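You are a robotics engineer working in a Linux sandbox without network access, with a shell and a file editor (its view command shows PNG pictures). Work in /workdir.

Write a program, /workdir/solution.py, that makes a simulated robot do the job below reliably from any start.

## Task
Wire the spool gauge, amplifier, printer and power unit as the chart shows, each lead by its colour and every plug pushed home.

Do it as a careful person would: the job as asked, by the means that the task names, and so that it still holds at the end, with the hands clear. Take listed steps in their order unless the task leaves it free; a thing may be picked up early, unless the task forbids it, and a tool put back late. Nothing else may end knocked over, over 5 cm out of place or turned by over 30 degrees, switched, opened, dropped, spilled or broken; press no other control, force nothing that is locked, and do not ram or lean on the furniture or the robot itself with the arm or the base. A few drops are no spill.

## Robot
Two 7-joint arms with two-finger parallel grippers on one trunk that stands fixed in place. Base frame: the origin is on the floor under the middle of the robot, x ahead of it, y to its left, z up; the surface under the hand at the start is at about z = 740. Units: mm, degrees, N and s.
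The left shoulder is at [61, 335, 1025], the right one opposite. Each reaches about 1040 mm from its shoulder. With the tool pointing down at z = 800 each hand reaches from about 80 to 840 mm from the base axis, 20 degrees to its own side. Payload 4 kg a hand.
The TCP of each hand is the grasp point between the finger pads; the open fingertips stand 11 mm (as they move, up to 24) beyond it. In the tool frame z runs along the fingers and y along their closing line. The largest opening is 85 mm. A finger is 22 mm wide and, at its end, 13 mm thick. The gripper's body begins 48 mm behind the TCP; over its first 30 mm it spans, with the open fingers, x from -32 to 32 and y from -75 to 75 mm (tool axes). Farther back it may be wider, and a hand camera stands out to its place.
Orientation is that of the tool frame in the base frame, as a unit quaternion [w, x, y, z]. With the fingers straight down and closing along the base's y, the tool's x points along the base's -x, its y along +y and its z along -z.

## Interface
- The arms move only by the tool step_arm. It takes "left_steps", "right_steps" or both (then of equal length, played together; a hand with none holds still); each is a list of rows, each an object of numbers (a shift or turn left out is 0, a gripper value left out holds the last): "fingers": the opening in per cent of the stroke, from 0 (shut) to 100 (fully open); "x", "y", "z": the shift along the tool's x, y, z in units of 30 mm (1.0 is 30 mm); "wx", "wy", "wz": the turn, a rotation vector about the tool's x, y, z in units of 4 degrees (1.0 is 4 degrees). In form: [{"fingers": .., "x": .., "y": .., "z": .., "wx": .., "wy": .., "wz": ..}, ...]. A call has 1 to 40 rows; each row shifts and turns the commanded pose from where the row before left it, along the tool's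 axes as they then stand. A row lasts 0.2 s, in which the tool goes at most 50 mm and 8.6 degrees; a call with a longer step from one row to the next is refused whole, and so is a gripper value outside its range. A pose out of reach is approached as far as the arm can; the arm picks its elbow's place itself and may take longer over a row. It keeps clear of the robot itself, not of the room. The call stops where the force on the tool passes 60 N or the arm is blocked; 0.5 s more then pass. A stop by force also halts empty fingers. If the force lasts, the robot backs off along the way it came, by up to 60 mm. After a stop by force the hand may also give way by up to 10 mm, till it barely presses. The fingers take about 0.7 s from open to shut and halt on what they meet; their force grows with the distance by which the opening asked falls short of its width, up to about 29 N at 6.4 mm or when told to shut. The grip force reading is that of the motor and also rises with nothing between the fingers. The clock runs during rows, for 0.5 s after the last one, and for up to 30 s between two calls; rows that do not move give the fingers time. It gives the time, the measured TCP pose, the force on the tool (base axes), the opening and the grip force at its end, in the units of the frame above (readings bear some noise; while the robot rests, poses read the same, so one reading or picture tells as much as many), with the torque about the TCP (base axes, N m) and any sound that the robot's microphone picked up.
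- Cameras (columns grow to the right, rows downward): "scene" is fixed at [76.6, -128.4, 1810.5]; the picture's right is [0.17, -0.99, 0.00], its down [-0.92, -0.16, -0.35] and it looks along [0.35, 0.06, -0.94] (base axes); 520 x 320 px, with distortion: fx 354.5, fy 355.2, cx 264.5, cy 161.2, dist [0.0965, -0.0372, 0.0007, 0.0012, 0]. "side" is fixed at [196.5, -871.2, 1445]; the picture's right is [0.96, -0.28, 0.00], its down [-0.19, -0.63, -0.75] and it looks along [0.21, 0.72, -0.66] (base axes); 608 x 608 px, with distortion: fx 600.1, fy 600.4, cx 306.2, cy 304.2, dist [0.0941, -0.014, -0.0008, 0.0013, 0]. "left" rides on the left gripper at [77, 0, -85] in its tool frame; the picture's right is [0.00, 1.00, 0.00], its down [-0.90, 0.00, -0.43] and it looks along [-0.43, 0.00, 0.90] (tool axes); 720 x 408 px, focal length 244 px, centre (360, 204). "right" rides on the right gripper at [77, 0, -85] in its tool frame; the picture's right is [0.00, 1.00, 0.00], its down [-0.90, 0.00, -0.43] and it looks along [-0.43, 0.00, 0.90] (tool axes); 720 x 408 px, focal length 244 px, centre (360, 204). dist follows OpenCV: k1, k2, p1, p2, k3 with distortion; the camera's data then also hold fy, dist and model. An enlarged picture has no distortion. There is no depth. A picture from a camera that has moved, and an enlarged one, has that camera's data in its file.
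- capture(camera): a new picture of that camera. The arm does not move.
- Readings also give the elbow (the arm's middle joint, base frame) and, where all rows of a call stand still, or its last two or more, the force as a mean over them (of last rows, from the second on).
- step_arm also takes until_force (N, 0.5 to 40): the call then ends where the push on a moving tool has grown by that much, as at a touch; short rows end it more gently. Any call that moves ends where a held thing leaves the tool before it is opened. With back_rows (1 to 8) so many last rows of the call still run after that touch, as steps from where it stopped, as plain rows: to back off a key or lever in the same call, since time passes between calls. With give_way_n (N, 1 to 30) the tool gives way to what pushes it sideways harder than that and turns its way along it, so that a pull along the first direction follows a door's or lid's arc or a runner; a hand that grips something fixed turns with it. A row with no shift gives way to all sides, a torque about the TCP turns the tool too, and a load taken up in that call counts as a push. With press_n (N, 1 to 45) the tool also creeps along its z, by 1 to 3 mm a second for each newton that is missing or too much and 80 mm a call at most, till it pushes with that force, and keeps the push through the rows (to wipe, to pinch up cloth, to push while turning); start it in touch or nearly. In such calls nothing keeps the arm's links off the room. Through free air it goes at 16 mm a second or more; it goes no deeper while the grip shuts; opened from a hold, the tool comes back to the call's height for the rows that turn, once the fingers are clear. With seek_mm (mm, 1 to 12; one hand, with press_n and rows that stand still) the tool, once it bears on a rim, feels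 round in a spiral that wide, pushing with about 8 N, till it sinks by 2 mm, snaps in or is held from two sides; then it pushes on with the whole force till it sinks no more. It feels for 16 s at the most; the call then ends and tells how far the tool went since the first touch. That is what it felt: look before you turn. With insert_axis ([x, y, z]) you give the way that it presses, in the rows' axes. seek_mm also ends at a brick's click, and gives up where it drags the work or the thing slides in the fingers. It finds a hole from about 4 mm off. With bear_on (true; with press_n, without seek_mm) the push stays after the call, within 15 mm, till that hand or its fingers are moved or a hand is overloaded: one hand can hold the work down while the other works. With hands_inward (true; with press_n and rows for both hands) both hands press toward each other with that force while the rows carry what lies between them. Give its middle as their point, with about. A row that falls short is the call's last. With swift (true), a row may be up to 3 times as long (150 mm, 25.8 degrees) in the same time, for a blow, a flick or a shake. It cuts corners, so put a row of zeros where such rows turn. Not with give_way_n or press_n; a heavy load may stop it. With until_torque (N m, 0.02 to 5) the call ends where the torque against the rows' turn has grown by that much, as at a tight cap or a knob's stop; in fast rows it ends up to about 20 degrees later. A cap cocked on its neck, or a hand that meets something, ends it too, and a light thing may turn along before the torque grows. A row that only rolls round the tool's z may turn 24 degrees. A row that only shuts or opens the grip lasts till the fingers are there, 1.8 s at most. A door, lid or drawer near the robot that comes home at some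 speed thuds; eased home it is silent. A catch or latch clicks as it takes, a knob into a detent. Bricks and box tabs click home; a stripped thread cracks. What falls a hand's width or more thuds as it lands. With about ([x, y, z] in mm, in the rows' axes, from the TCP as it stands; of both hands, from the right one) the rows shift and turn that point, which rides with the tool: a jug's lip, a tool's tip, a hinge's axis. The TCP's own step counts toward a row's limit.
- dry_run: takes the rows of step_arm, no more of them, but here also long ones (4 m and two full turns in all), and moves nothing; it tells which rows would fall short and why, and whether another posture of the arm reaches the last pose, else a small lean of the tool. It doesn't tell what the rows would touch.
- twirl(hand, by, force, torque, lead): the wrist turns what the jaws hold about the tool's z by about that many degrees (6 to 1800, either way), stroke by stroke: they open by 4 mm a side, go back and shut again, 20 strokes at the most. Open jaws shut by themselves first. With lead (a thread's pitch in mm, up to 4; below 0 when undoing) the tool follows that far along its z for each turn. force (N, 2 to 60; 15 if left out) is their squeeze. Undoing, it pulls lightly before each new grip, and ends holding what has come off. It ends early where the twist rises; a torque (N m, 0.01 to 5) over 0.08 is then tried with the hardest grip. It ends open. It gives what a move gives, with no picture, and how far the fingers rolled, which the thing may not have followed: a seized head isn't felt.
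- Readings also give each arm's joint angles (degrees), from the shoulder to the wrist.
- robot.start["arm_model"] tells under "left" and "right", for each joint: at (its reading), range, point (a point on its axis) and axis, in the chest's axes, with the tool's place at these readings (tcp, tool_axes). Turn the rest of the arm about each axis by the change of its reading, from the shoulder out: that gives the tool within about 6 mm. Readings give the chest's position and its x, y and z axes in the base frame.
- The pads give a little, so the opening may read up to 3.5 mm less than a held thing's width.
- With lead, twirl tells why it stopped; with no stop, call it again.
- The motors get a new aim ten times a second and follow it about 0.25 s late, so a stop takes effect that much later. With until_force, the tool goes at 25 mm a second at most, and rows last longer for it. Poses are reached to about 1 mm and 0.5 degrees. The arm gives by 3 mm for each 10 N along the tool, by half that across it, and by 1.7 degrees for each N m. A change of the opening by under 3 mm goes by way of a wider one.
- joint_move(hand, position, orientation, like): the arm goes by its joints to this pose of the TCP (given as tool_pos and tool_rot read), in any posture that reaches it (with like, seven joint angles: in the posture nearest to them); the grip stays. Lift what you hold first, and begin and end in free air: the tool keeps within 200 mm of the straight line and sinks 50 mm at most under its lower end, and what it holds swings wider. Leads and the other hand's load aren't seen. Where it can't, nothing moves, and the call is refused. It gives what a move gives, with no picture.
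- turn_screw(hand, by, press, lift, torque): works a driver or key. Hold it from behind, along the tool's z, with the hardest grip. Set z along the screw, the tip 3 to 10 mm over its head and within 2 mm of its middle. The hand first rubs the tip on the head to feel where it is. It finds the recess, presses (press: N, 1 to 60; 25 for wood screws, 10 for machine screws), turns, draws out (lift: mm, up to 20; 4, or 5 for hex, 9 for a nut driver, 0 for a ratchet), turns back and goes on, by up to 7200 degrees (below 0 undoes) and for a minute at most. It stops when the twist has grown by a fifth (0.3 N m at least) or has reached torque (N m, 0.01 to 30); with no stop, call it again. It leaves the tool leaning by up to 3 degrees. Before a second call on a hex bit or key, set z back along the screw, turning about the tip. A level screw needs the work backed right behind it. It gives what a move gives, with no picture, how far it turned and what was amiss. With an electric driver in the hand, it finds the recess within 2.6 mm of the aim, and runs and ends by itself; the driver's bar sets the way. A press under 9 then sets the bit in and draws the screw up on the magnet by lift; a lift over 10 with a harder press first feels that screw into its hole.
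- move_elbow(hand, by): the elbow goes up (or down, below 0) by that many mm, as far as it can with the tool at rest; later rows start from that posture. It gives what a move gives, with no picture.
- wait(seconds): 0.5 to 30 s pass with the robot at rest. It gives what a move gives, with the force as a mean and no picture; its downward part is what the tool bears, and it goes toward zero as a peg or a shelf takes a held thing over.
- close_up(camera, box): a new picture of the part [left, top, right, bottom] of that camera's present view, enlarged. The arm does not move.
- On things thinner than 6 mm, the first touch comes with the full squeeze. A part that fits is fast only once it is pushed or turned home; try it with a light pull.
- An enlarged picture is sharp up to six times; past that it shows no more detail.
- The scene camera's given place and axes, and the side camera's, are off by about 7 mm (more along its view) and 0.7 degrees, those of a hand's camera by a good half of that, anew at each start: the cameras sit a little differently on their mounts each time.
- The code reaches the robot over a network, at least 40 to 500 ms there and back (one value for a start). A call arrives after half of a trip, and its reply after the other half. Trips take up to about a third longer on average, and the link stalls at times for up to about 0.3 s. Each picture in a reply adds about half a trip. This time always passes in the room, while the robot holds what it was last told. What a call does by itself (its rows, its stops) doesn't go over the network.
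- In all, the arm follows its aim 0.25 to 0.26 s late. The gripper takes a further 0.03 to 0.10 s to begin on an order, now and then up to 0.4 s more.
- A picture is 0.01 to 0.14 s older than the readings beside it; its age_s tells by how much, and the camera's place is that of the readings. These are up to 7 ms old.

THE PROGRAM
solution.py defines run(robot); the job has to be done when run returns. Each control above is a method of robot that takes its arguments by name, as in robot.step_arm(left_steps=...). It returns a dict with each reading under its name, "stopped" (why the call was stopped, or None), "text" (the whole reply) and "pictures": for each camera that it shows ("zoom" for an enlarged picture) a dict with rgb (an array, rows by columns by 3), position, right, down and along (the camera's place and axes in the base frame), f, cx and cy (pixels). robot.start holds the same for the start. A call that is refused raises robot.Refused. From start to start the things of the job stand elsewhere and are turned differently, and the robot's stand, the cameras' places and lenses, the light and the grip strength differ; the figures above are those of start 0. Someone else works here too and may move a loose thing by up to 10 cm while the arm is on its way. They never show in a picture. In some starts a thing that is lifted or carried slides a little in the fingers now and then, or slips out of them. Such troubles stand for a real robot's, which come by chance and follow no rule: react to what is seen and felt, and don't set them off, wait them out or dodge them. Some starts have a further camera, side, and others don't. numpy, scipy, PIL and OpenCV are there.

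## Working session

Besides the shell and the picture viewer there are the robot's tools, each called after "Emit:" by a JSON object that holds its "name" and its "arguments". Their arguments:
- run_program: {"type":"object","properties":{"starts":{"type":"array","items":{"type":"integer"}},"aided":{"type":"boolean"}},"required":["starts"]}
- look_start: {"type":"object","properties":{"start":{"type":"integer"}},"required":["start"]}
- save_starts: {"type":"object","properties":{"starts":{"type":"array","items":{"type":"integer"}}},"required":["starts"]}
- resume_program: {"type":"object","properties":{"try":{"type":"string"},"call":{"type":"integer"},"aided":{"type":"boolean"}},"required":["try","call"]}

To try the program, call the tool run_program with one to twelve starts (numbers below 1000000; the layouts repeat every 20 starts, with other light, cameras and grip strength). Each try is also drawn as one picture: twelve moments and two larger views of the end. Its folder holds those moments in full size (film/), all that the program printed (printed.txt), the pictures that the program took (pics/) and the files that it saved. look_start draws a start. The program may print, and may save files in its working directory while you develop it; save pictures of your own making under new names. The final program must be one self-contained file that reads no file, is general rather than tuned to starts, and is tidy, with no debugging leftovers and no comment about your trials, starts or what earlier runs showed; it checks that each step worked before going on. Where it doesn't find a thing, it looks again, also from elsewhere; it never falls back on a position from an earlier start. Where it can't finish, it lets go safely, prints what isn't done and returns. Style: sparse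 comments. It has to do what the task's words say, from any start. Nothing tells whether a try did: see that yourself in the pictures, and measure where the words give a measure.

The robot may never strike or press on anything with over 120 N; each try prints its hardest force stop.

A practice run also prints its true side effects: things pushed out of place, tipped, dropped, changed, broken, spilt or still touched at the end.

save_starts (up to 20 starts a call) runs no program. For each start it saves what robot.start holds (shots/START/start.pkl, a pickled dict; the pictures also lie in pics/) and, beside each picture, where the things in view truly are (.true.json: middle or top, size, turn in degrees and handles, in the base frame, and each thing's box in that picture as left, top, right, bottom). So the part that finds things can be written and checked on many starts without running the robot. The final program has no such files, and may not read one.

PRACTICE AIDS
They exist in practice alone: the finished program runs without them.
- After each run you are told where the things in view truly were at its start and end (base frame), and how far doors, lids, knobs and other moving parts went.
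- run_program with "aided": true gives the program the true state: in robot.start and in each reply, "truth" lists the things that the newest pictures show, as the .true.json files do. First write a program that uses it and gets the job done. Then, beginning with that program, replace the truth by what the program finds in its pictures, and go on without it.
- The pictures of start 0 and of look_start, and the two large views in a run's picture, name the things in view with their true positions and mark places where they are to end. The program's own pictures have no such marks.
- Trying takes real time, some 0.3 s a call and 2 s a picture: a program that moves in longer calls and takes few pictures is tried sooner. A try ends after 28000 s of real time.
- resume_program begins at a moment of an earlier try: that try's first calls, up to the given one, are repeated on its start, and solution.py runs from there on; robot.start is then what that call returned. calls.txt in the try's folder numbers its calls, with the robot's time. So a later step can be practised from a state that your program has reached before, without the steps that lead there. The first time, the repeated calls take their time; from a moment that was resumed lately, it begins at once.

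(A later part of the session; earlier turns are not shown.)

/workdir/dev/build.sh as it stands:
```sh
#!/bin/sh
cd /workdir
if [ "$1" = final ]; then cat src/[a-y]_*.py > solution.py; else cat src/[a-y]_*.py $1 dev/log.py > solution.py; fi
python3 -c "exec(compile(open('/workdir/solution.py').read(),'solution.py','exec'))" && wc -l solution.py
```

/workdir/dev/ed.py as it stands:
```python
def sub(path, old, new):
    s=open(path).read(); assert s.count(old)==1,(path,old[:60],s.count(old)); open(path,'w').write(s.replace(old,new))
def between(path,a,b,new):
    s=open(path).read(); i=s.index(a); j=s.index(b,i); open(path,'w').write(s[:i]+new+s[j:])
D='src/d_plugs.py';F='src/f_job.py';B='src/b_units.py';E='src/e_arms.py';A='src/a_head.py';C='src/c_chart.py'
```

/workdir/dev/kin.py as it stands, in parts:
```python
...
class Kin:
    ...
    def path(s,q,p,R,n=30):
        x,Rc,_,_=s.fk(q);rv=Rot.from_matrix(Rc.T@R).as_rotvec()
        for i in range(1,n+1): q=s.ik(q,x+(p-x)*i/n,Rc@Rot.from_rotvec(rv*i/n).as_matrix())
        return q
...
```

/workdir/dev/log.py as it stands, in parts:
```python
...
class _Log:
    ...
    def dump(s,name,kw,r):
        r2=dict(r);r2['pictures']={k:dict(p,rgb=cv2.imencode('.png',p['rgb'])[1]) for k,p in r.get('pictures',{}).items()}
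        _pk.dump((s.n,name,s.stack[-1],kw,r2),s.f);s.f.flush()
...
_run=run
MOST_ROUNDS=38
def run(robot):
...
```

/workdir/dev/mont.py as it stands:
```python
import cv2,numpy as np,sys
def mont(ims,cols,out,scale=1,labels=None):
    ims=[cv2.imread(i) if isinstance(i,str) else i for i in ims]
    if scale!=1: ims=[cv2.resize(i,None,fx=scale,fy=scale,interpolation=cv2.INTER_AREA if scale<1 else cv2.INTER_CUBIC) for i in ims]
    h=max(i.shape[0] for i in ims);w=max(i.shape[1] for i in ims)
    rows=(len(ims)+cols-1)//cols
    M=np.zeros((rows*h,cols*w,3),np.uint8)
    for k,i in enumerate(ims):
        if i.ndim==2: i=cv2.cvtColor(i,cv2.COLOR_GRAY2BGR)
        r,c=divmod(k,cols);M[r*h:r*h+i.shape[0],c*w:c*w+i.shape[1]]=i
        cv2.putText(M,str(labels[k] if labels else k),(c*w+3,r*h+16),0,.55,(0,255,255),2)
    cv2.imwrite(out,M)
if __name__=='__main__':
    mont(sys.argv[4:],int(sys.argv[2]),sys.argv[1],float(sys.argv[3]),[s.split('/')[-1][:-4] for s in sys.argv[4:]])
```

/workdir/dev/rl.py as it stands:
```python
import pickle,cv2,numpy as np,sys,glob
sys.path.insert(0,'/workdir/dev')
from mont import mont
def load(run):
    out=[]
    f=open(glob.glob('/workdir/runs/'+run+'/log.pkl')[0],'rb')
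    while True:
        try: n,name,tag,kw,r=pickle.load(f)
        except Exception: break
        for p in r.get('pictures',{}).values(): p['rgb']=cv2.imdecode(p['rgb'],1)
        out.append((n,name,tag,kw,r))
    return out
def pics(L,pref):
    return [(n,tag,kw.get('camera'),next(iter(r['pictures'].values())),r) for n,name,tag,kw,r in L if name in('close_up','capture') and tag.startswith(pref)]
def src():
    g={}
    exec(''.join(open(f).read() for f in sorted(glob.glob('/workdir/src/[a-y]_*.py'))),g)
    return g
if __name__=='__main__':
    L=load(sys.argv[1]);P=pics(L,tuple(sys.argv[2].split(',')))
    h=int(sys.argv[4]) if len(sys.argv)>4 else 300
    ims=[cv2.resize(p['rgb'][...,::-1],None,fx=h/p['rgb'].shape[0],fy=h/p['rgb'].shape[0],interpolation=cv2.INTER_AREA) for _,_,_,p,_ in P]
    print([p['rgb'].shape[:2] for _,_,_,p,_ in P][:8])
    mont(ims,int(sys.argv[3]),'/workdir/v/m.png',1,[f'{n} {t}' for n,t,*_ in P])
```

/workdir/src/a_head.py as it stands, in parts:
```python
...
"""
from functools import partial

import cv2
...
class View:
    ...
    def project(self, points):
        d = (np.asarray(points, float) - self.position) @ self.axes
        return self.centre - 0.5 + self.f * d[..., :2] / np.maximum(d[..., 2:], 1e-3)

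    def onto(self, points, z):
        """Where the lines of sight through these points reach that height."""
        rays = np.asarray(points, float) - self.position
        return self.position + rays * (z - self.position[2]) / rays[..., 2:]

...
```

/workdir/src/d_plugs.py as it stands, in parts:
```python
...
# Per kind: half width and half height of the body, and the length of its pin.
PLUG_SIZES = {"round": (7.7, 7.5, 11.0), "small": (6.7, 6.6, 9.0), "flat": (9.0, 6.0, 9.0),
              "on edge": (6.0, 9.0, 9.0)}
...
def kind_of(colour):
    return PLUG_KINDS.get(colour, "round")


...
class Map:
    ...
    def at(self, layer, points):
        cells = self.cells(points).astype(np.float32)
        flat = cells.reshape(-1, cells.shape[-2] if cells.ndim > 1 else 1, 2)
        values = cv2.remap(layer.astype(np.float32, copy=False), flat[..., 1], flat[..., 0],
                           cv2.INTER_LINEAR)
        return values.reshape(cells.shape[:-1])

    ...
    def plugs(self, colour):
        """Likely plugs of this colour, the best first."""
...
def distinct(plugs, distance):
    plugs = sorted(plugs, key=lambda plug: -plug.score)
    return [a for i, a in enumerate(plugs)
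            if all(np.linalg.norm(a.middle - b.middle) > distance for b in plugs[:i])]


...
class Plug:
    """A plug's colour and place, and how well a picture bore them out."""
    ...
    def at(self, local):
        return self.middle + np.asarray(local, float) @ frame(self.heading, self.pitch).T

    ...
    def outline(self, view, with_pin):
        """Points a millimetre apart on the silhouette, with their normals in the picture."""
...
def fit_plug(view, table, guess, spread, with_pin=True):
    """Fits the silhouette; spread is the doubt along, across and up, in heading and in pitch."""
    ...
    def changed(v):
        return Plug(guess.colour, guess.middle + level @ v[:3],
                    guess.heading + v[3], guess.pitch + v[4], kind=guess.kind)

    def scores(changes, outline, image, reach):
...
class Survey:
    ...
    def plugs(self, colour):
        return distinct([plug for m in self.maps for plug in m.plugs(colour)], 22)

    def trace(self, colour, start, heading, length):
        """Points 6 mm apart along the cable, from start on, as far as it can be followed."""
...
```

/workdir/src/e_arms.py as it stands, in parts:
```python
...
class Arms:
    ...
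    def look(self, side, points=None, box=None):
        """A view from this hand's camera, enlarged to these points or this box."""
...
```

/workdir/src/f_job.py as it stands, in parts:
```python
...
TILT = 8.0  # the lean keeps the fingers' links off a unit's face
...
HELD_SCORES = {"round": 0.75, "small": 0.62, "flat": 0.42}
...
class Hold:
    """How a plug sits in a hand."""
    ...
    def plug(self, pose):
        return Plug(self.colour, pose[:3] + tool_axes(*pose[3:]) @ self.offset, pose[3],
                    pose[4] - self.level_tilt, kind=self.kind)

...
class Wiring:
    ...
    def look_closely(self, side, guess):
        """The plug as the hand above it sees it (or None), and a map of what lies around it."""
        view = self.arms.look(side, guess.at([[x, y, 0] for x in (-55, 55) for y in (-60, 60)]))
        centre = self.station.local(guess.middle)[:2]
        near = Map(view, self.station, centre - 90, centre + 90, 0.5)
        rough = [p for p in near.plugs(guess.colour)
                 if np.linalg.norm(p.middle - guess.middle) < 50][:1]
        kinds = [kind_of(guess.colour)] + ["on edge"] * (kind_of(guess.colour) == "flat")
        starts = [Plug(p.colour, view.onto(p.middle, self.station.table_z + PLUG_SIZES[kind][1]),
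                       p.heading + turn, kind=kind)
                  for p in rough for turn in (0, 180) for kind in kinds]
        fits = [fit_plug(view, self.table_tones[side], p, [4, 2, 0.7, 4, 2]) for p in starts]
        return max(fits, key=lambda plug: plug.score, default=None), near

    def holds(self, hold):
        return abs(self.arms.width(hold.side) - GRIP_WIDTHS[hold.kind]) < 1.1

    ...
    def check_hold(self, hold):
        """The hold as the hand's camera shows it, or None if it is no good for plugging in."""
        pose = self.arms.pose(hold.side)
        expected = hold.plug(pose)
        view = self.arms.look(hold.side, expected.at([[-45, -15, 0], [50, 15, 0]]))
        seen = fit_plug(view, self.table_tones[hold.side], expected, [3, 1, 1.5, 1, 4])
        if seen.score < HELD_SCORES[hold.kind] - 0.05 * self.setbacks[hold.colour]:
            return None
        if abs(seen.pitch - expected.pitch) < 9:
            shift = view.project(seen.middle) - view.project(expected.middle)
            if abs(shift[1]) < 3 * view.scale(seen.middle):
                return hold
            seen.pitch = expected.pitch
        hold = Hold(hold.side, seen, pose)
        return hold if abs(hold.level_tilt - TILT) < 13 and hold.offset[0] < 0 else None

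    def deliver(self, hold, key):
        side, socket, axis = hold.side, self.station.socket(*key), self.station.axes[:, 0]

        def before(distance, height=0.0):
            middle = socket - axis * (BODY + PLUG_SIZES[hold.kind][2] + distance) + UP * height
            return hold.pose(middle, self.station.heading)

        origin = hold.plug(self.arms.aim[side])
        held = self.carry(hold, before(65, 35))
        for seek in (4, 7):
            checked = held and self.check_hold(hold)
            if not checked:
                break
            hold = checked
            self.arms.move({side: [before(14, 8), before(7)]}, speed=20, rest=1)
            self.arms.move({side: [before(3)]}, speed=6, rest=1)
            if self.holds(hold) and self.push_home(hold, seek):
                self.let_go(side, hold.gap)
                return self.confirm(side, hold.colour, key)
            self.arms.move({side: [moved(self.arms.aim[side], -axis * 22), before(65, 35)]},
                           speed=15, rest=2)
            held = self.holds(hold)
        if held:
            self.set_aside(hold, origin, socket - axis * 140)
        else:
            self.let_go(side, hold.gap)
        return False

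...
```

```bash
cd /workdir && cat > dev/moved.py <<'E'
import sys,re,numpy as np
np.set_printoptions(precision=0,suppress=True)
for run in sys.argv[1:]:
    T=open(f'/workdir/runs/{run}/trace.txt').read().split('\n')
    g=None
    for l in T:
        m=re.search(r'\[(\d+) \d+s\] look_closely \w+ <(\w+) \[([^\]]*)\] h(\S+) p\S+ s([\d.]+)',l)
        if m: g=m
        m=re.search(r'look_closely -> \((None|<\w+ \[([^\]]*)\] h(\S+) p\S+ s([\d.]+))',l)
        if m:
            a=np.array(g[3].split(),float)
            if m[1]=='None': print(run,g[1],g[2],a,g[5],'None');continue
            d=np.array(m[2].split(),float)-a
            if np.linalg.norm(d)>12 or abs((float(m[3])-float(g[4])+180)%360-180)>20: print(run,g[1],g[2],a,g[5],d,g[4],m[3],m[4])
E
python3 dev/moved.py $(cd runs; ls -d 00[89]_*)
cat > dev/hold3.py <<'E'
import sys,re; sys.path.insert(0,'/workdir/dev')
from rl import *
import os
np.set_printoptions(precision=1,suppress=True,linewidth=200)
def gather(runs):
    out=[]
    for run in runs:
        L={r[0]:r for r in load(run)}
        sv,fixes=pickle.load(open(f'/workdir/runs/{run}/cal.pkl','rb'))
        T=open(f'/workdir/runs/{run}/trace.txt').read().split('\n')
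        g=src();st=g['Station'](sv['middles'],sv['heading']);st.outline=(-345,-600,590)
        W=pics(list(L.values()),('watch',))[2:4]
        tone={w[2]:g['Map'](g['View'](w[3],fixes[w[2]]),st,(-400,-700),(0,700),2.5).table for w in W}
        for i,l in enumerate(T):
            m=re.match(r'\s+# (\d+) close_up (\w+) check_hold (\w+)',l)
            if not m: continue
            n=int(m[1]);c=m[3]
            f=re.findall(r'<\w+ \[([^\]]*)\] h(\S+) p(\S+) s([\d.]+)',T[i+1])
            if not f: continue
            exp=(np.array(f[1][0].split(),float),float(f[1][1]),float(f[1][2]))
            tr=[np.array(t['centre']) for t in L[n][4].get('truth',[]) if t['name']==c+' plug']
            tr=min(tr,key=lambda t:np.linalg.norm(t-exp[0])) if tr else None
            if tr is not None and np.linalg.norm(tr-exp[0])>15: tr=None
            out.append(dict(run=run,n=n,c=c,side=m[2],pic=L[n][4]['pictures']['zoom'],fix=fixes[m[2]],tone=tone[m[2]],exp=exp,true=tr,fail=any('push_home -> False' in x for x in T[i:i+12]),reply={k:v for k,v in L[n-1][4].items() if k.startswith(m[2])}))
    return out
if __name__=='__main__':
    pickle.dump(gather(sys.argv[1:]),open('/workdir/dev/holds.pkl','wb'))
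E
python3 dev/hold3.py $(cd runs; ls -d 00[89]_* | grep -v start17); ls -la dev/holds.pkl
```

```text
-rw-r--r-- 1 agent agent 226777786 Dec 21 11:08 dev/holds.pklTraceback (most recent call last):
  File "/workdir/dev/moved.py", line 11, in <module>
    a=np.array(g[3].split(),float)
               ~^^^
TypeError: 'NoneType' object is not subscriptable
```

```bash
cd /workdir && sed -i 's/look_closely \\w+ <(/look_closely +\\w+ <(/' dev/moved.py && python3 dev/moved.py $(cd runs; ls -d 00[89]_*) | head -50
cat > dev/hold4.py <<'E'
import sys,re; sys.path.insert(0,'/workdir/dev')
from rl import *
from multiprocessing import Pool
np.set_printoptions(precision=1,suppress=True,linewidth=200)
H=[h for h in pickle.load(open('/workdir/dev/holds.pkl','rb')) if h['c'] not in('white',)]
g=src()
def one(a):
    h,size,spread=a
    g['PLUG_SIZES']['round']=size[0];g['PLUG_SIZES']['small']=size[1]
    e=g['Plug'](h['c'],*h['exp'])
    s=g['fit_plug'](g['View'](h['pic'],h['fix']),h['tone'],e,spread)
    return [*(s.middle-e.middle),s.pitch-e.pitch,s.score,*(h['true']-e.middle if h['true'] is not None else [np.nan]*3)]
if __name__=='__main__':
  H=H[::3]+[h for h in H if h['fail']]
  for size in [((7.7,7.5,11),(6.7,6.6,9)),((7.4,7.5,11),(6.45,6.6,9)),((7.4,7.2,11),(6.45,6.3,9))]:
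    R=np.array(Pool(2).map(one,[(h,size,[3,1,1.5,1,4]) for h in H]))
    ok=~np.isnan(R[:,5]);k=np.array([h['c']=='black' for h in H])
    print(size,'round seen-true',np.median(R[ok,:3]-R[ok,5:],0),(R[ok,:3]-R[ok,5:]).std(0),'dp',np.median(R[ok,3]).round(1),R[ok,3].std().round(1),'score',np.median(R[ok,4]).round(2),'black',np.median(R[k,:5],0),R[k,:5].std(0))
    for h,r in zip(H,R):
        if h['fail']: print('   ',h['run'],h['n'],h['c'],r)
E
time OMP_NUM_THREADS=1 python3 dev/hold4.py
```

```text
008_start1 530 green [511. 264. 748.] 0.53 [-4.  3. -0.] -75 92 0.52
008_start1 556 green [520. 266. 748.] 0.52 [ 1. -1.  0.] -80 105 0.56
008_start14 173 black [ 528. -303.  747.] 0.75 [-21. -52.  -1.] 70 67 0.50
008_start14 176 black [ 507. -355.  746.] 0.50 [19. 45.  1.] 67 67 0.55
008_start14 179 black [ 527. -310.  747.] 0.55 [-16. -31.  -0.] 67 71 0.52
008_start14 238 black [587. 474. 747.] 0.66 None
008_start14 273 black [627. 489. 747.] 0.75 None
008_start14 279 black [286.  39. 747.] 0.58 None
008_start14 293 black [626. 434. 747.] 0.57 None
008_start14 304 white [426. 401. 746.] 0.46 None
008_start14 623 green [440. 382. 748.] 0.60 [-3. -2. -0.] 95 267 0.39
008_start14 626 green [437. 380. 748.] 0.39 [ 7. 45.  0.] 267 278 0.37
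008_start14 629 green [444. 425. 748.] 0.37 None
008_start14 641 black [ 467. -760.  747.] 0.83 [ 3. -6. -0.] 85 264 0.57
008_start14 644 black [ 471. -766.  746.] 0.57 [-0. 10.  2.] 264 83 0.71
008_start14 647 black [ 471. -755.  748.] 0.71 [  0. -11.  -2.] 83 264 0.55
008_start14 662 white [ 281. -269.  746.] 0.51 None
008_start16 151 black [ 532. -295.  747.] 0.82 [ -2. -12.   0.] 80 75 0.48
008_start3 288 blue [471. 452. 748.] 0.92 None
008_start4 216 black [376. 600. 747.] 0.51 None
008_start4 243 black [403. 689. 747.] 0.46 None
008_start4 251 black [390. 600. 747.] 0.48 None
008_start4 264 black [578. 608. 747.] 0.70 None
008_start4 294 black [517. 692. 747.] 0.58 None
008_start4 316 black [ 526. -367.  747.] 0.56 [ 6. 31.  0.] 70 176 0.45
008_start4 332 black [ 524. -363.  747.] 0.64 [-14.  24.  -0.] 85 101 0.50
008_start4 525 black [376. 600. 747.] 0.54 None
008_start4 540 black [376. 600. 747.] 0.53 None
008_start4 555 black [375. 600. 747.] 0.52 None
008_start4 567 black [579. 602. 747.] 0.84 None
008_start4 582 black [375. 600. 747.] 0.54 None
008_start5 283 black [231. 178. 747.] 0.85 None
008_start7 350 blue [374. 450. 748.] 0.93 None
009_start12 149 black [ 605. -130.  747.] 0.92 [-4.  0.  0.] 85 268 0.68
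009_start12 152 black [ 601. -130.  747.] 0.68 [ 2.  0. -0.] 268 88 0.87
009_start15 113 black [ 467. -183.  747.] 0.79 [-3.  3.  1.] -90 95 0.84
009_start17 69 white [ 457. -647.  746.] 1.05 [10.  8.  0.] -90 -92 0.71
009_start17 83 black [ 515. -652.  747.] 0.79 [11.  6.  1.] -95 -92 0.76
009_start17 291 white [ 445. -651.  746.] 1.05 [ 9. 10.  1.] -80 -81 0.77
009_start17 380 black [ 486. -734.  747.] 1.04 [10. 13.  0.] -80 -80 0.82
009_start18 127 black [ 525. -140.  747.] 0.86 [2. 6. 0.] -90 80 0.66
009_start21 160 black [495. -79. 747.] 0.93 [ -6. -13.   0.] 70 -114 0.61
009_start21 163 black [489. -92. 747.] 0.61 [ 3. 16.  0.] -114 75 0.69
009_start21 166 black [492. -75. 747.] 0.69 [ -3. -16.  -0.] 75 -115 0.63
009_start34 157 black [ 550. -290.  747.] 0.88 [-10. -24.   0.] 75 85 0.51
009_start34 172 black [ 539. -292.  747.] 0.89 [2. 3. 0.] -90 80 0.70
009_start34 175 black [ 541. -289.  747.] 0.70 [ -0. -10.  -0.] 80 -99 0.47
009_start34 178 black [ 541. -300.  747.] 0.47 [-0. 10. -0.] -99 80 0.72
009_start8 157 black [433.  75. 747.] 1.01 [  4. -10.   0.] 100 -83 0.50
009_start8 160 black [437.  65. 747.] 0.50 [-5. 11. -0.] -83 98 0.82
((7.7, 7.5, 11), (6.7, 6.6, 9)) round seen-true [ 1.4  0.3 -0.7] [1.4 0.4 1.2] dp 1.8 3.5 score 1.0 black [ 0.3  0.  -0.2  1.1  0.9] [3.  0.4 0.8 2.5 0. ]
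    008_start16 230 blue [ 3.6  0.8 -2.   5.2  0.9 -0.1 -0.4 -0.2]
    009_start15 128 black [-0.4  0.4 -0.6 -3.9  0.9  nan  nan  nan]
    009_start34 428 blue [-0.3  0.7 -0.7 -1.4  1.  -2.4  0.3  0.9]
    008_start0 196 green [ 0.5  0.6 -0.3  1.5  0.9 -0.9  0.2  3.5]
    008_start1 342 blue [ 0.   0.7 -1.2  4.3  1.  -2.1  0.  -0.8]
    008_start16 230 blue [ 3.6  0.8 -2.   5.2  0.9 -0.1 -0.4 -0.2]
    008_start16 235 blue [ 1.7  0.6 -2.3  2.1  1.  -2.8 -0.1  1.7]
    008_start6 264 yellow [-0.1 -0.1 -0.2 -7.9  0.9  0.8 -0.3 -0.6]
    008_start7 311 yellow [ 0.   0.7 -0.2  0.7  0.9  0.   0.6  0.1]
    008_start7 316 yellow [ 0.   0.4 -0.5  0.6  0.9 -0.1  0.4  0.4]
    009_start15 122 black [-1.4  0.4 -0.1 -4.7  0.9  nan  nan  nan]
    009_start15 128 black [-0.4  0.4 -0.6 -3.9  0.9  nan  nan  nan]
    009_start34 125 red [ 0.8 -0.2  1.8 -9.   1.  -1.7 -0.3  3.3]
    009_start34 401 blue [ 1.4 -0.1  2.  -4.6  1.  -2.  -0.2  4.5]
    009_start34 406 blue [ 1.4 -0.2  1.7 -4.6  1.  -1.5 -0.2  3.9]
    009_start34 428 blue [-0.3  0.7 -0.7 -1.4  1.  -2.4  0.3  0.9]
((7.4, 7.5, 11), (6.45, 6.6, 9)) round seen-true [0.3 0.3 0.4] [1.  0.5 1.1] dp 1.0 3.3 score 1.03 black [-0.8  0.   0.6  0.9  0.9] [3.1 0.4 0.8 2.8 0. ]
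    008_start16 230 blue [ 2.1  0.8 -0.4  3.6  1.  -0.1 -0.4 -0.2]
    009_start15 128 black [-1.9  0.5  1.  -4.9  0.9  nan  nan  nan]
    009_start34 428 blue [-2.   0.6  1.2 -3.   1.  -2.4  0.3  0.9]
    008_start0 196 green [-1.5  0.6  1.9 -0.1  0.9 -0.9  0.2  3.5]
    008_start1 342 blue [-1.2  0.7  0.1  3.1  1.1 -2.1  0.  -0.8]
    008_start16 230 blue [ 2.1  0.8 -0.4  3.6  1.  -0.1 -0.4 -0.2]
    008_start16 235 blue [-0.4  0.7  0.3  0.   1.  -2.8 -0.1  1.7]
    008_start6 264 yellow [ 2.3  1.3 -3.5 -4.7  0.9  0.8 -0.3 -0.6]
    008_start7 311 yellow [-0.1  0.5 -0.2  1.2  1.   0.   0.6  0.1]
    008_start7 316 yellow [-0.1  0.2 -0.3  1.3  1.  -0.1  0.4  0.4]
    009_start15 122 black [-2.8  0.5  1.5 -5.7  0.9  nan  nan  nan]
    009_start15 128 black [-1.9  0.5  1.  -4.9  0.9  nan  nan  nan]
    009_start34 125 red [-0.4 -0.2  3.1 -9.7  0.9 -1.7 -0.3  3.3]
    009_start34 401 blue [-0.3 -0.1  3.9 -5.9  0.9 -2.  -0.2  4.5]
    009_start34 406 blue [-0.5 -0.1  3.8 -6.1  0.9 -1.5 -0.2  3.9]
    009_start34 428 blue [-2.   0.6  1.2 -3.   1.  -2.4  0.3  0.9]
((7.4, 7.2, 11), (6.45, 6.3, 9)) round seen-true [-0.   0.3  0.6] [1.1 0.5 1.3] dp 1.1 3.6 score 1.01 black [-1.   0.   0.9  1.2  0.8] [3.1 0.4 0.8 2.9 0. ]
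    008_start16 230 blue [ 1.8  0.8 -0.2  4.3  1.  -0.1 -0.4 -0.2]
    009_start15 128 black [-1.9  0.5  1.  -4.2  0.8  nan  nan  nan]
    009_start34 428 blue [-2.3  0.6  1.5 -3.   1.  -2.4  0.3  0.9]
    008_start0 196 green [-1.6  0.6  1.9  0.2  0.9 -0.9  0.2  3.5]
    008_start1 342 blue [-1.4  0.7  0.4  3.6  1.1 -2.1  0.  -0.8]
    008_start16 230 blue [ 1.8  0.8 -0.2  4.3  1.  -0.1 -0.4 -0.2]
    008_start16 235 blue [-0.4  0.7  0.2  0.8  1.  -2.8 -0.1  1.7]
    008_start6 264 yellow [ 2.3  1.2 -3.5 -4.5  0.9  0.8 -0.3 -0.6]
    008_start7 311 yellow [-0.6  0.5  0.3  0.9  0.9  0.   0.6  0.1]
    008_start7 316 yellow [-0.1  0.2 -0.4  1.7  1.  -0.1  0.4  0.4]
    009_start15 122 black [-2.8  0.5  1.4 -5.4  0.8  nan  nan  nan]
    009_start15 128 black [-1.9  0.5  1.  -4.2  0.8  nan  nan  nan]
    009_start34 125 red [-0.5 -0.2  3.1 -9.   0.9 -1.7 -0.3  3.3]
    009_start34 401 blue [-0.6 -0.2  4.1 -5.5  0.9 -2.  -0.2  4.5]
    009_start34 406 blue [ 0.2 -0.1  3.  -3.3  0.9 -1.5 -0.2  3.9]
    009_start34 428 blue [-2.3  0.6  1.5 -3.   1.  -2.4  0.3  0.9]
real	0m37.512s
user	1m3.437s
sys	0m6.865s
```

```bash
cd /workdir && cat > dev/close.py <<'E'
import sys,re; sys.path.insert(0,'/workdir/dev')
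from rl import *
g=src()
ims=[];labs=[];cache={}
for a in sys.argv[1:]:
    run,n=a.split(':');n=int(n)+1
    if run not in cache: cache={run:{r[0]:r for r in load(run)}}
    r=cache[run][n]
    sv,fixes=pickle.load(open(f'/workdir/runs/{run}/cal.pkl','rb'))
    v=g['View'](r[4]['pictures']['zoom'],fixes[r[3]['camera']])
    im=(255*(v.rgb[...,::-1]/255.)**0.6).astype(np.uint8).copy()
    T=open(f'/workdir/runs/{run}/trace.txt').read().split('\n')
    i=next(i for i,l in enumerate(T) if re.match(rf'\s+# {n} close_up',l))
    lab=a[4:]
    for l,col in zip(T[i+1:i+3],[(0,255,0),(0,0,255)]):
        f=re.findall(r'fit_plug -> <(\w+) \[([^\]]*)\] h(\S+) p(\S+) s([\d.]+)',l)
        if f:
            f=f[0];p=g['Plug'](f[0],np.array(f[1].split(),float),float(f[2]),float(f[3]))
            pts,_=p.outline(v,True)
            for u in v.project(p.at(pts)): cv2.circle(im,tuple(int(x) for x in u),1,col,-1)
            lab+=' '+f[4]
    c=v.project(p.middle).astype(int);x0=np.clip(c[0]-200,0,320)
    ims.append(im[:,x0:x0+400].copy());labs.append(lab)
mont(ims,5,'/workdir/v/m.png',1,labs)
E
python3 dev/close.py 009_start12:149 009_start15:113 009_start18:127 009_start21:160 009_start21:163 009_start34:157 009_start34:172 009_start34:175 009_start8:157 008_start16:151
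```

```text
(no output)
```

View /workdir/v/m.png

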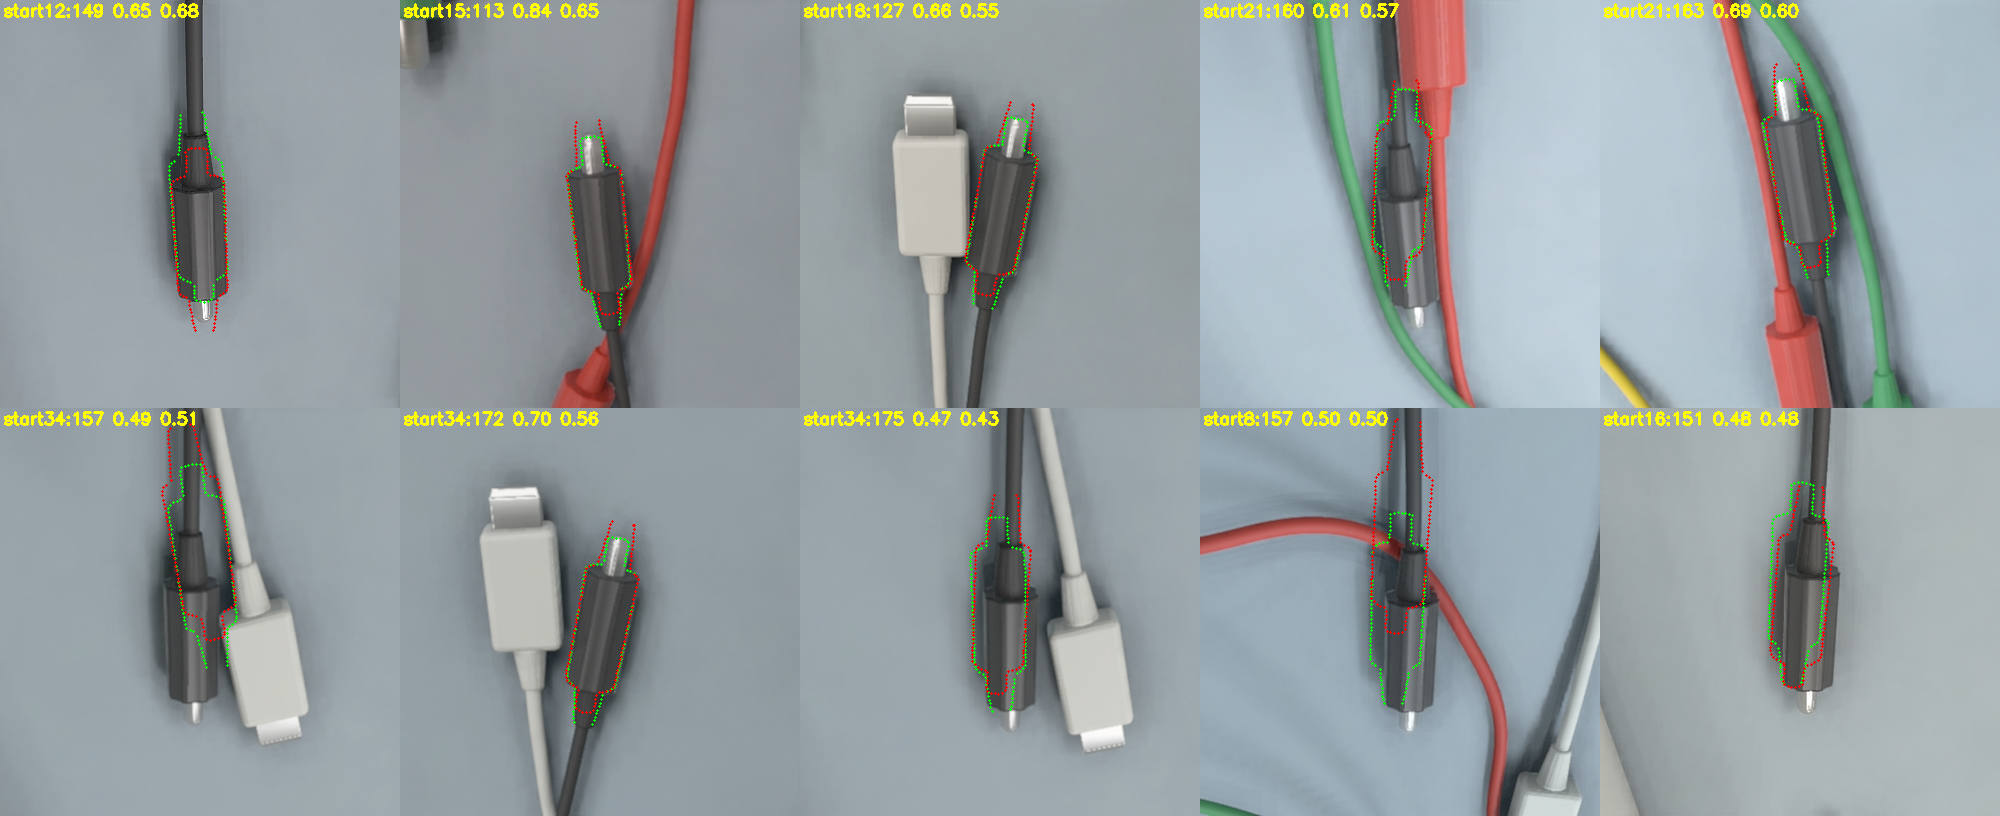

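```bash
cd /workdir && cat > dev/close2.py <<'E'
import sys,re; sys.path.insert(0,'/workdir/dev')
from rl import *
def gather(runs):
    out=[]
    for run in runs:
        L={r[0]:r for r in load(run)}
        sv,fixes=pickle.load(open(f'/workdir/runs/{run}/cal.pkl','rb'))
        T=open(f'/workdir/runs/{run}/trace.txt').read().split('\n')
        g=src();st=g['Station'](sv['middles'],sv['heading']);st.outline=(-345,-600,590)
        W=pics(list(L.values()),('watch',))[2:4]
        tone={w[2]:g['Map'](g['View'](w[3],fixes[w[2]]),st,(-400,-700),(0,700),2.5).table for w in W}
        for l in T:
            m=re.search(r'\[(\d+) \d+s\] look_closely +(\w+) <(\w+) \[([^\]]*)\] h(\S+) p\S+ s([\d.]+)',l)
            if m: a=m
            m=re.search(r'look_closely -> \((None|<\w+ \[([^\]]*)\] h(\S+) p\S+ s([\d.]+))',l)
            if not m: continue
            n=int(a[1])+1;c=a[3];guess=(np.array(a[4].split(),float),float(a[5]))
            tr=[t for t in L[n][4].get('truth',[]) if t['name']==c+' plug']
            tr=min(tr,key=lambda t:np.linalg.norm(np.array(t['centre'])-guess[0])) if tr else None
            p=L[n][4]['pictures']['zoom']
            out.append(dict(run=run,n=n,c=c,side=a[2],pic=dict(p,rgb=cv2.imencode('.png',p['rgb'])[1]),fix=fixes[a[2]],tone=tone[a[2]],guess=guess,gs=float(a[6]),true=tr,st=(sv['middles'],sv['heading']),old=None if m[1]=='None' else (np.array(m[2].split(),float),float(m[3]),float(m[4]))))
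    return out
if __name__=='__main__':
    o=gather(sys.argv[1:]);print(len(o),o[0]['true'])
    pickle.dump(o,open('/workdir/dev/closes.pkl','wb'))
E
python3 dev/close2.py $(cd runs; ls -d 00[89]_* | grep -v start17)
cat > dev/close3.py <<'E'
import sys,re; sys.path.insert(0,'/workdir/dev')
from rl import *
from multiprocessing import Pool
from types import SimpleNamespace as NS
np.set_printoptions(precision=1,suppress=True,linewidth=200)
H=pickle.load(open('/workdir/dev/closes.pkl','rb'))
g=src()
def one(h):
    st=g['Station'](*h['st']);st.outline=(-345,-600,590)
    v=g['View'](dict(h['pic'],rgb=cv2.imdecode(h['pic']['rgb'],1)),h['fix'])
    me=NS(station=st,arms=NS(look=lambda *a:v),table_tones={h['side']:h['tone']})
    s,_=g['Wiring'].look_closely(me,h['side'],g['Plug'](h['c'],*h['guess'],score=h['gs']))
    return None if s is None else (s.middle,s.heading,s.score,s.pitch)
if __name__=='__main__':
    cs=sys.argv[1].split(',');k=int(sys.argv[2]) if len(sys.argv)>2 else 1
    H=[h for h in H if h['c'] in cs][::k]
    R=Pool(2).map(one,H)
    E=[]
    for h,r in zip(H,R):
        o=h['old']
        if h['true'] and r and np.linalg.norm(np.array(h['true']['centre'])-r[0])<8: E.append([*((r[0]-h['true']['centre'])@g['frame'](r[1])),r[2]])
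        if (o is None)!=(r is None) or r and (np.linalg.norm(o[0]-r[0])>2.5 or abs(g['wrap'](o[1]-r[1]))>10 or r[2]<0.6):
            print(h['run'],h['n']-1,h['c'],'guess',h['gs'],'old',o and (o[0]-h['guess'][0],round(g['wrap'](o[1]-h['guess'][1])),o[2]),'new',r and (r[0]-h['guess'][0],round(g['wrap'](r[1]-h['guess'][1])),round(float(r[2]),2)),'true',h['true'] and np.array(h['true']['centre'])-h['guess'][0])
    print(len(H),E and (np.median(E,0),np.std(E,0)),np.percentile([r[2] for r in R if r],[5,25,50,75]).round(2).tolist())
E
python3 - <<'E'
exec(open('/workdir/dev/ed.py').read())
import os;os.chdir('/workdir')
between(F,'''        rough = [p for p in near.plugs(guess.colour)''','''    def holds(self''','''        rough = [p for p in near.plugs(guess.colour)
                 if np.linalg.norm(p.middle - guess.middle) < 50][:1]
        kinds = [kind_of(guess.colour)] + ["on edge"] * (kind_of(guess.colour) == "flat")
        starts = [Plug(p.colour, view.onto(p.middle, self.station.table_z + PLUG_SIZES[kind][1]),
                       p.heading + turn, kind=kind)
                  for p in distinct([*rough, guess], 3) for turn in (0, 180) for kind in kinds]
        fits = [fit_plug(view, self.table_tones[side], p, [5, 2, 0.7, 4, 2]) for p in starts]
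        best = max(fits, key=lambda plug: plug.score)
        return best if rough or best.score > 0.6 else None, near

''')
sub(D,'''PLUG_SIZES = {"round": (7.7, 7.5, 11.0), "small": (6.7, 6.6, 9.0),''','''PLUG_SIZES = {"round": (7.4, 7.5, 11.0), "small": (6.5, 6.6, 9.0),''')
E
time OMP_NUM_THREADS=1 python3 dev/close3.py black | sed 's/array//g'
```

```text
506 {'name': 'red plug', 'centre': [491.0, 310.0, 747.0], 'size': [16.0, 16.0, 53.0], 'yaw': 2.0, 'tilt': 90, 'foot_top_z': [737.0, 758.0]}
008_start14 173 black guess 0.75 old (([-20.7, -51.9,  -0.6]), -3, 0.5) new (([0.3, 6.8, 0.6]), 2, 0.79) true None
008_start14 176 black guess 0.5 old (([19.4, 44.8,  0.8]), 0, 0.55) new (([18.1, 47.9,  0.7]), 5, 0.61) true None
008_start14 179 black guess 0.55 old (([-15.8, -31.3,  -0.4]), 4, 0.52) new (([-1.6, -3. , -0.3]), 1, 0.56) true None
008_start14 194 black guess 0.8 old (([-4.6, -9.4, -0.4]), 0, 0.6) new (([-2.5,  2.8,  0.6]), 1, 0.78) true None
008_start14 641 black guess 0.83 old (([ 3.4, -5.9, -0.5]), 179, 0.57) new (([1.9, 3.9, 0.2]), -2, 0.67) true None
008_start14 647 black guess 0.71 old (([  0. , -10.9,  -1.6]), -179, 0.55) new (([-1.6, -0.2, -1. ]), 0, 0.68) true None
008_start16 151 black guess 0.82 old (([ -1.9, -12. ,   0.5]), -5, 0.48) new (([-3.1, -4.3,  0.5]), -2, 0.87) true None
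008_start4 316 black guess 0.56 old (([ 5.7, 31.2,  0.2]), 106, 0.45) new (([-4.3,  1.2,  0. ]), 2, 0.48) true None
008_start4 332 black guess 0.64 old (([-13.6,  23.6,  -0.3]), 16, 0.5) new (([-13.4,  23.3,  -0.2]), 15, 0.5) true None
008_start4 335 black guess 0.5 old (([-2.4, -0.8,  0.1]), 4, 0.47) new (([-2.7, -0.5,  0. ]), 4, 0.48) true None
008_start7 286 black guess 1.02 old (([-1.6, -5.5, -0.1]), 6, 0.59) new (([-1.5,  0.3,  0.5]), 4, 0.92) true None
009_start12 149 black guess 0.92 old (([-4.3,  0.1,  0. ]), -177, 0.68) new (([-4.2, -0.1,  0.7]), 3, 0.91) true None
009_start18 159 black guess 0.99 old (([-4.7, -5.6,  0.1]), 5, 0.57) new (([-3.6,  0.3,  0.5]), 2, 0.85) true None
009_start21 160 black guess 0.93 old (([ -5.9, -12.7,   0.1]), 176, 0.61) new (([-2.1,  3.4, -0. ]), 5, 0.78) true None
009_start21 163 black guess 0.61 old (([ 3. , 16.2,  0.4]), -171, 0.69) new (([-0.5,  1.8,  0. ]), 0, 0.59) true None
009_start21 166 black guess 0.69 old (([ -3.1, -16. ,  -0.3]), 170, 0.63) new (([ 0.8,  0.2, -0.5]), 0, 0.78) true None
009_start21 214 black guess 0.96 old (([ 1.1, -2.6,  0.3]), -2, 0.61) new (([2.2, 3. , 0.8]), -3, 0.85) true None
009_start34 157 black guess 0.88 old (([ -9.9, -24.5,   0.3]), 10, 0.51) new (([-1.9, -2.2,  0.2]), 1, 0.75) true None
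009_start34 160 black guess 0.51 old (([-0.2, -1.1, -0.3]), 2, 0.56) new (([-0.7, -4.5, -0.6]), 3, 0.6) true None
009_start34 175 black guess 0.7 old (([ -0.1, -10.2,  -0.1]), -179, 0.47) new (([-1.5, -0.3,  0. ]), 0, 0.82) true None
009_start34 206 black guess 1.0 old (([-3.4, -5.5,  0. ]), 8, 0.61) new (([-2.1,  0.1,  0.3]), 6, 0.87) true None
009_start8 157 black guess 1.01 old (([ 4.2, -9.9,  0. ]), 177, 0.5) new (([-1.2,  1.4,  0. ]), -2, 0.87) true None
009_start8 163 black guess 0.82 old (([  5.1, -10.7,   0.4]), 0, 0.52) new (([-0.4,  0.8,  0.2]), 0, 0.89) true None
009_start8 178 black guess 1.02 old (([  2.2, -12.4,   0.1]), -179, 0.51) new (([-3. , -1.6,  0.1]), 1, 0.85) true None
009_start8 184 black guess 0.73 old (([  5. , -10.9,   0.5]), -180, 0.5) new (([-0.4, -0. ,  0.6]), 0, 0.86) true None
009_start9 123 black guess 0.93 old (([-2.1, -6.8,  0. ]), 2, 0.57) new (([-3.4,  0.8,  0.3]), 5, 0.89) true None
117 [] [0.6, 0.81, 0.86, 0.92]
real	0m58.487s
user	1m41.319s
sys	0m12.847s
```

```bash
cd /workdir && time OMP_NUM_THREADS=1 python3 dev/close3.py red,green,blue,yellow 2 | sed 's/array//g'; OMP_NUM_THREADS=1 python3 dev/close3.py white 2 | sed 's/array//g'
```

```text
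008_start1 530 green guess 0.53 old (([-3.9,  3. , -0.2]), 167, 0.52) new (([0.7, 3.7, 0.1]), -174, 0.58) true [   2.7 -111.5    0.3]
008_start1 556 green guess 0.52 old (([ 1.3, -0.8,  0.1]), -175, 0.56) new (([ 1.1, -0.9,  0. ]), -174, 0.59) true [  -7.1 -114.5    0.3]
008_start1 582 green guess 0.46 old (([-3. , -6.1, -0.3]), 6, 0.49) new (([-3. , -6.9, -0.2]), 5, 0.51) true [  -7.6 -122.3    0.3]
008_start14 623 green guess 0.6 old (([-3.1, -1.9, -0.2]), 172, 0.39) new None true [  0.   39.4 -77.8]
008_start14 694 green guess 0.59 old (([-2.9, -1.4, -0.1]), -7, 0.37) new None true [ -1.   40.4 -78.8]
009_start34 289 blue guess 0.97 old (([-4.1,  0.8,  0.4]), 9, 0.84) new (([-5.5,  1. , -0.4]), -170, 0.77) true [-2.7 -0.5  2.3]
157 (([0.5, 0.1, 1.7, 1. ]), ([0.8, 0.9, 0.9, 0. ])) [0.86, 0.97, 1.0, 1.02]
38 (([ 1.4, -0.3,  0.4,  0.8]), ([1. , 1.1, 0.3, 0. ])) [0.75, 0.79, 0.83, 0.85]
real	1m11.684s
user	2m2.595s
sys	0m16.228s
```

```bash
cd /workdir && python3 - <<'E'
exec(open('/workdir/dev/ed.py').read())
sub(D,'''PLUG_SIZES = {"round": (7.4, 7.5, 11.0), "small": (6.5, 6.6, 9.0),''','''PLUG_SIZES = {"round": (7.7, 7.5, 11.0), "small": (6.7, 6.6, 9.0),''')
sub(D,'''        return Plug(guess.colour, guess.middle + level @ v[:3],
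                    guess.heading + v[3], guess.pitch + v[4], kind=guess.kind)
''','''        plug = copy(guess)
        plug.middle = guess.middle + level @ v[:3]
        plug.heading, plug.pitch = v[3:] + [guess.heading, guess.pitch]
        return plug
''')
sub(A,'from functools import partial\n','from copy import copy\nfrom functools import partial\n')
E
cat > dev/hold4.py <<'E'
import sys,re; sys.path.insert(0,'/workdir/dev')
from rl import *
from multiprocessing import Pool
np.set_printoptions(precision=1,suppress=True,linewidth=200)
H=pickle.load(open('/workdir/dev/holds.pkl','rb'))
g=src()
def one(a):
    h,d,spread=a
    e=g['Plug'](h['c'],*h['exp']);e.half-=d
    s=g['fit_plug'](g['View'](h['pic'],h['fix']),h['tone'],e,spread)
    return [*(s.middle-e.middle),s.pitch-e.pitch,s.score,*(h['true']-e.middle if h['true'] is not None else [np.nan]*3)]
if __name__=='__main__':
  for cs,ds in [(['white'],[0,0.2,0.35]),(['black'],[0.15,0.25]),(['red','green','blue','yellow'],[0.3])]:
   K=[h for h in H if h['c'] in cs]
   for d in ds:
    R=np.array(Pool(2).map(one,[(h,d,[3,1,1.5,1,4]) for h in K]))
    ok=~np.isnan(R[:,5]);fail=np.array([h['fail'] for h in K])
    print(cs,d,len(K),'seen-exp',np.median(R[:,:4],0),'dp pct',np.percentile(R[~fail,3],[2,10,50,90,98]),'dz pct',np.percentile(R[~fail,2],[2,10,50,90,98]),'score',np.percentile(R[:,4],[0,5,50])*100,ok.any() and ('seen-true',np.median(R[ok,:3]-R[ok,5:],0),(R[ok,:3]-R[ok,5:]).std(0)))
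E
time OMP_NUM_THREADS=1 python3 dev/hold4.py;  OMP_NUM_THREADS=1 python3 dev/close3.py red,green,blue,yellow 2 | sed 's/array//g'; OMP_NUM_THREADS=1 python3 dev/close3.py black | tail -1
```

```text
['white'] 0 42 seen-exp [ 1.2  0.1 -0.8  1.2] dp pct [-0.8  0.   1.2  2.3  6.9] dz pct [-2.4 -2.  -0.9  0.3  1. ] score [50.6 52.3 57.7] ('seen-true', array([ 2.5,  0.1, -0.8]), array([0.9, 0.5, 1.1]))
['white'] 0.2 42 seen-exp [ 0.4  0.1 -0.5  1.1] dp pct [-1.2 -0.3  1.1  1.8  6.3] dz pct [-2.  -1.7 -0.5  0.9  1.5] score [52.8 54.1 59.4] ('seen-true', array([ 2. ,  0.2, -0.3]), array([0.9, 0.4, 0.9]))
['white'] 0.35 42 seen-exp [-0.3  0.1  0.4  0.3] dp pct [-1.8 -0.4  0.3  0.9  5.6] dz pct [-1.2 -0.5  0.3  1.7  2.2] score [52.6 54.6 59.3] ('seen-true', array([1.4, 0.1, 0.5]), array([0.9, 0.4, 0.9]))
['black'] 0.15 41 seen-exp [-0.3  0.   0.3  1.3] dp pct [-1.5 -0.3  1.3  2.7  4. ] dz pct [-1.5 -0.8  0.2  0.9  1.6] score [82.7 83.1 86.2] False
['black'] 0.25 41 seen-exp [-0.8  0.   0.6  0.9] dp pct [-2.  -0.6  0.9  2.6  4.4] dz pct [-1.1 -0.7  0.6  1.5  1.7] score [82.1 83.1 86.7] False
['red', 'green', 'blue', 'yellow'] 0.3 174 seen-exp [-0.4  0.2  0.5  1. ] dp pct [-6.1 -0.4  1.2  2.5  4.3] dz pct [-2.9 -0.5  0.6  1.6  2.5] score [ 78.1  91.4 102.7] ('seen-true', array([0.3, 0.2, 0.6]), array([1. , 0.5, 1.1]))
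008_start1 379 green guess 0.99 old (([ 3.5,  4.9, -0.5]), -6, 0.61) new None true [  2.4   6.4 -13.7]
008_start1 530 green guess 0.53 old (([-3.9,  3. , -0.2]), 167, 0.52) new (([ 0.8,  3.8, -0.2]), -174, 0.57) true [   2.7 -111.5    0.3]
008_start1 556 green guess 0.52 old (([ 1.3, -0.8,  0.1]), -175, 0.56) new (([ 1.4, -0.8,  0.1]), -175, 0.58) true [  -7.1 -114.5    0.3]
008_start1 582 green guess 0.46 old (([-3. , -6.1, -0.3]), 6, 0.49) new (([-3. , -7. , -0.1]), 6, 0.51) true [  -7.6 -122.3    0.3]
008_start14 623 green guess 0.6 old (([-3.1, -1.9, -0.2]), 172, 0.39) new None true [  0.   39.4 -77.8]
008_start14 694 green guess 0.59 old (([-2.9, -1.4, -0.1]), -7, 0.37) new None true [ -1.   40.4 -78.8]
157 (([0.8, 0.1, 1. , 1. ]), ([0.7, 0.9, 0.8, 0. ])) [0.92, 1.0, 1.02, 1.04]
117 [] [0.64, 0.79, 0.84, 0.91]
real	0m48.545s
user	1m22.768s
sys	0m6.749s
```

```bash
cd /workdir && python3 - <<'E'
exec(open('/workdir/dev/ed.py').read())
between(F,'''        expected = hold.plug(pose)
        view = self.arms.look(hold.side''','''    def deliver(self''','''        expected = hold.plug(pose)
        expected.half -= 0.3  # the pads hide its edges
        view = self.arms.look(hold.side, expected.at([[-45, -15, 0], [50, 15, 0]]))
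        seen = fit_plug(view, self.table_tones[hold.side], expected, [3, 1, 1.5, 1, 4])
        if seen.score < HELD_SCORES[hold.kind] - 0.05 * self.setbacks[hold.colour]:
            return None
        if abs(seen.pitch - expected.pitch) < 3.5 \\
                and np.linalg.norm(seen.middle - expected.middle) < 2.8:
            return hold
        hold = Hold(hold.side, seen, pose)
        return hold if abs(hold.level_tilt - TILT) < 13 and hold.offset[0] < 0.5 else None

''')
sub('dev/log.py','MOST_ROUNDS=38','MOST_ROUNDS=50')
E
dev/build.sh; df -h . | tail -1; du -sh runs
```

```text
1614 solution.py
/dev/vda        252G  4.7G   77G   6% /
2.8G	runs
```

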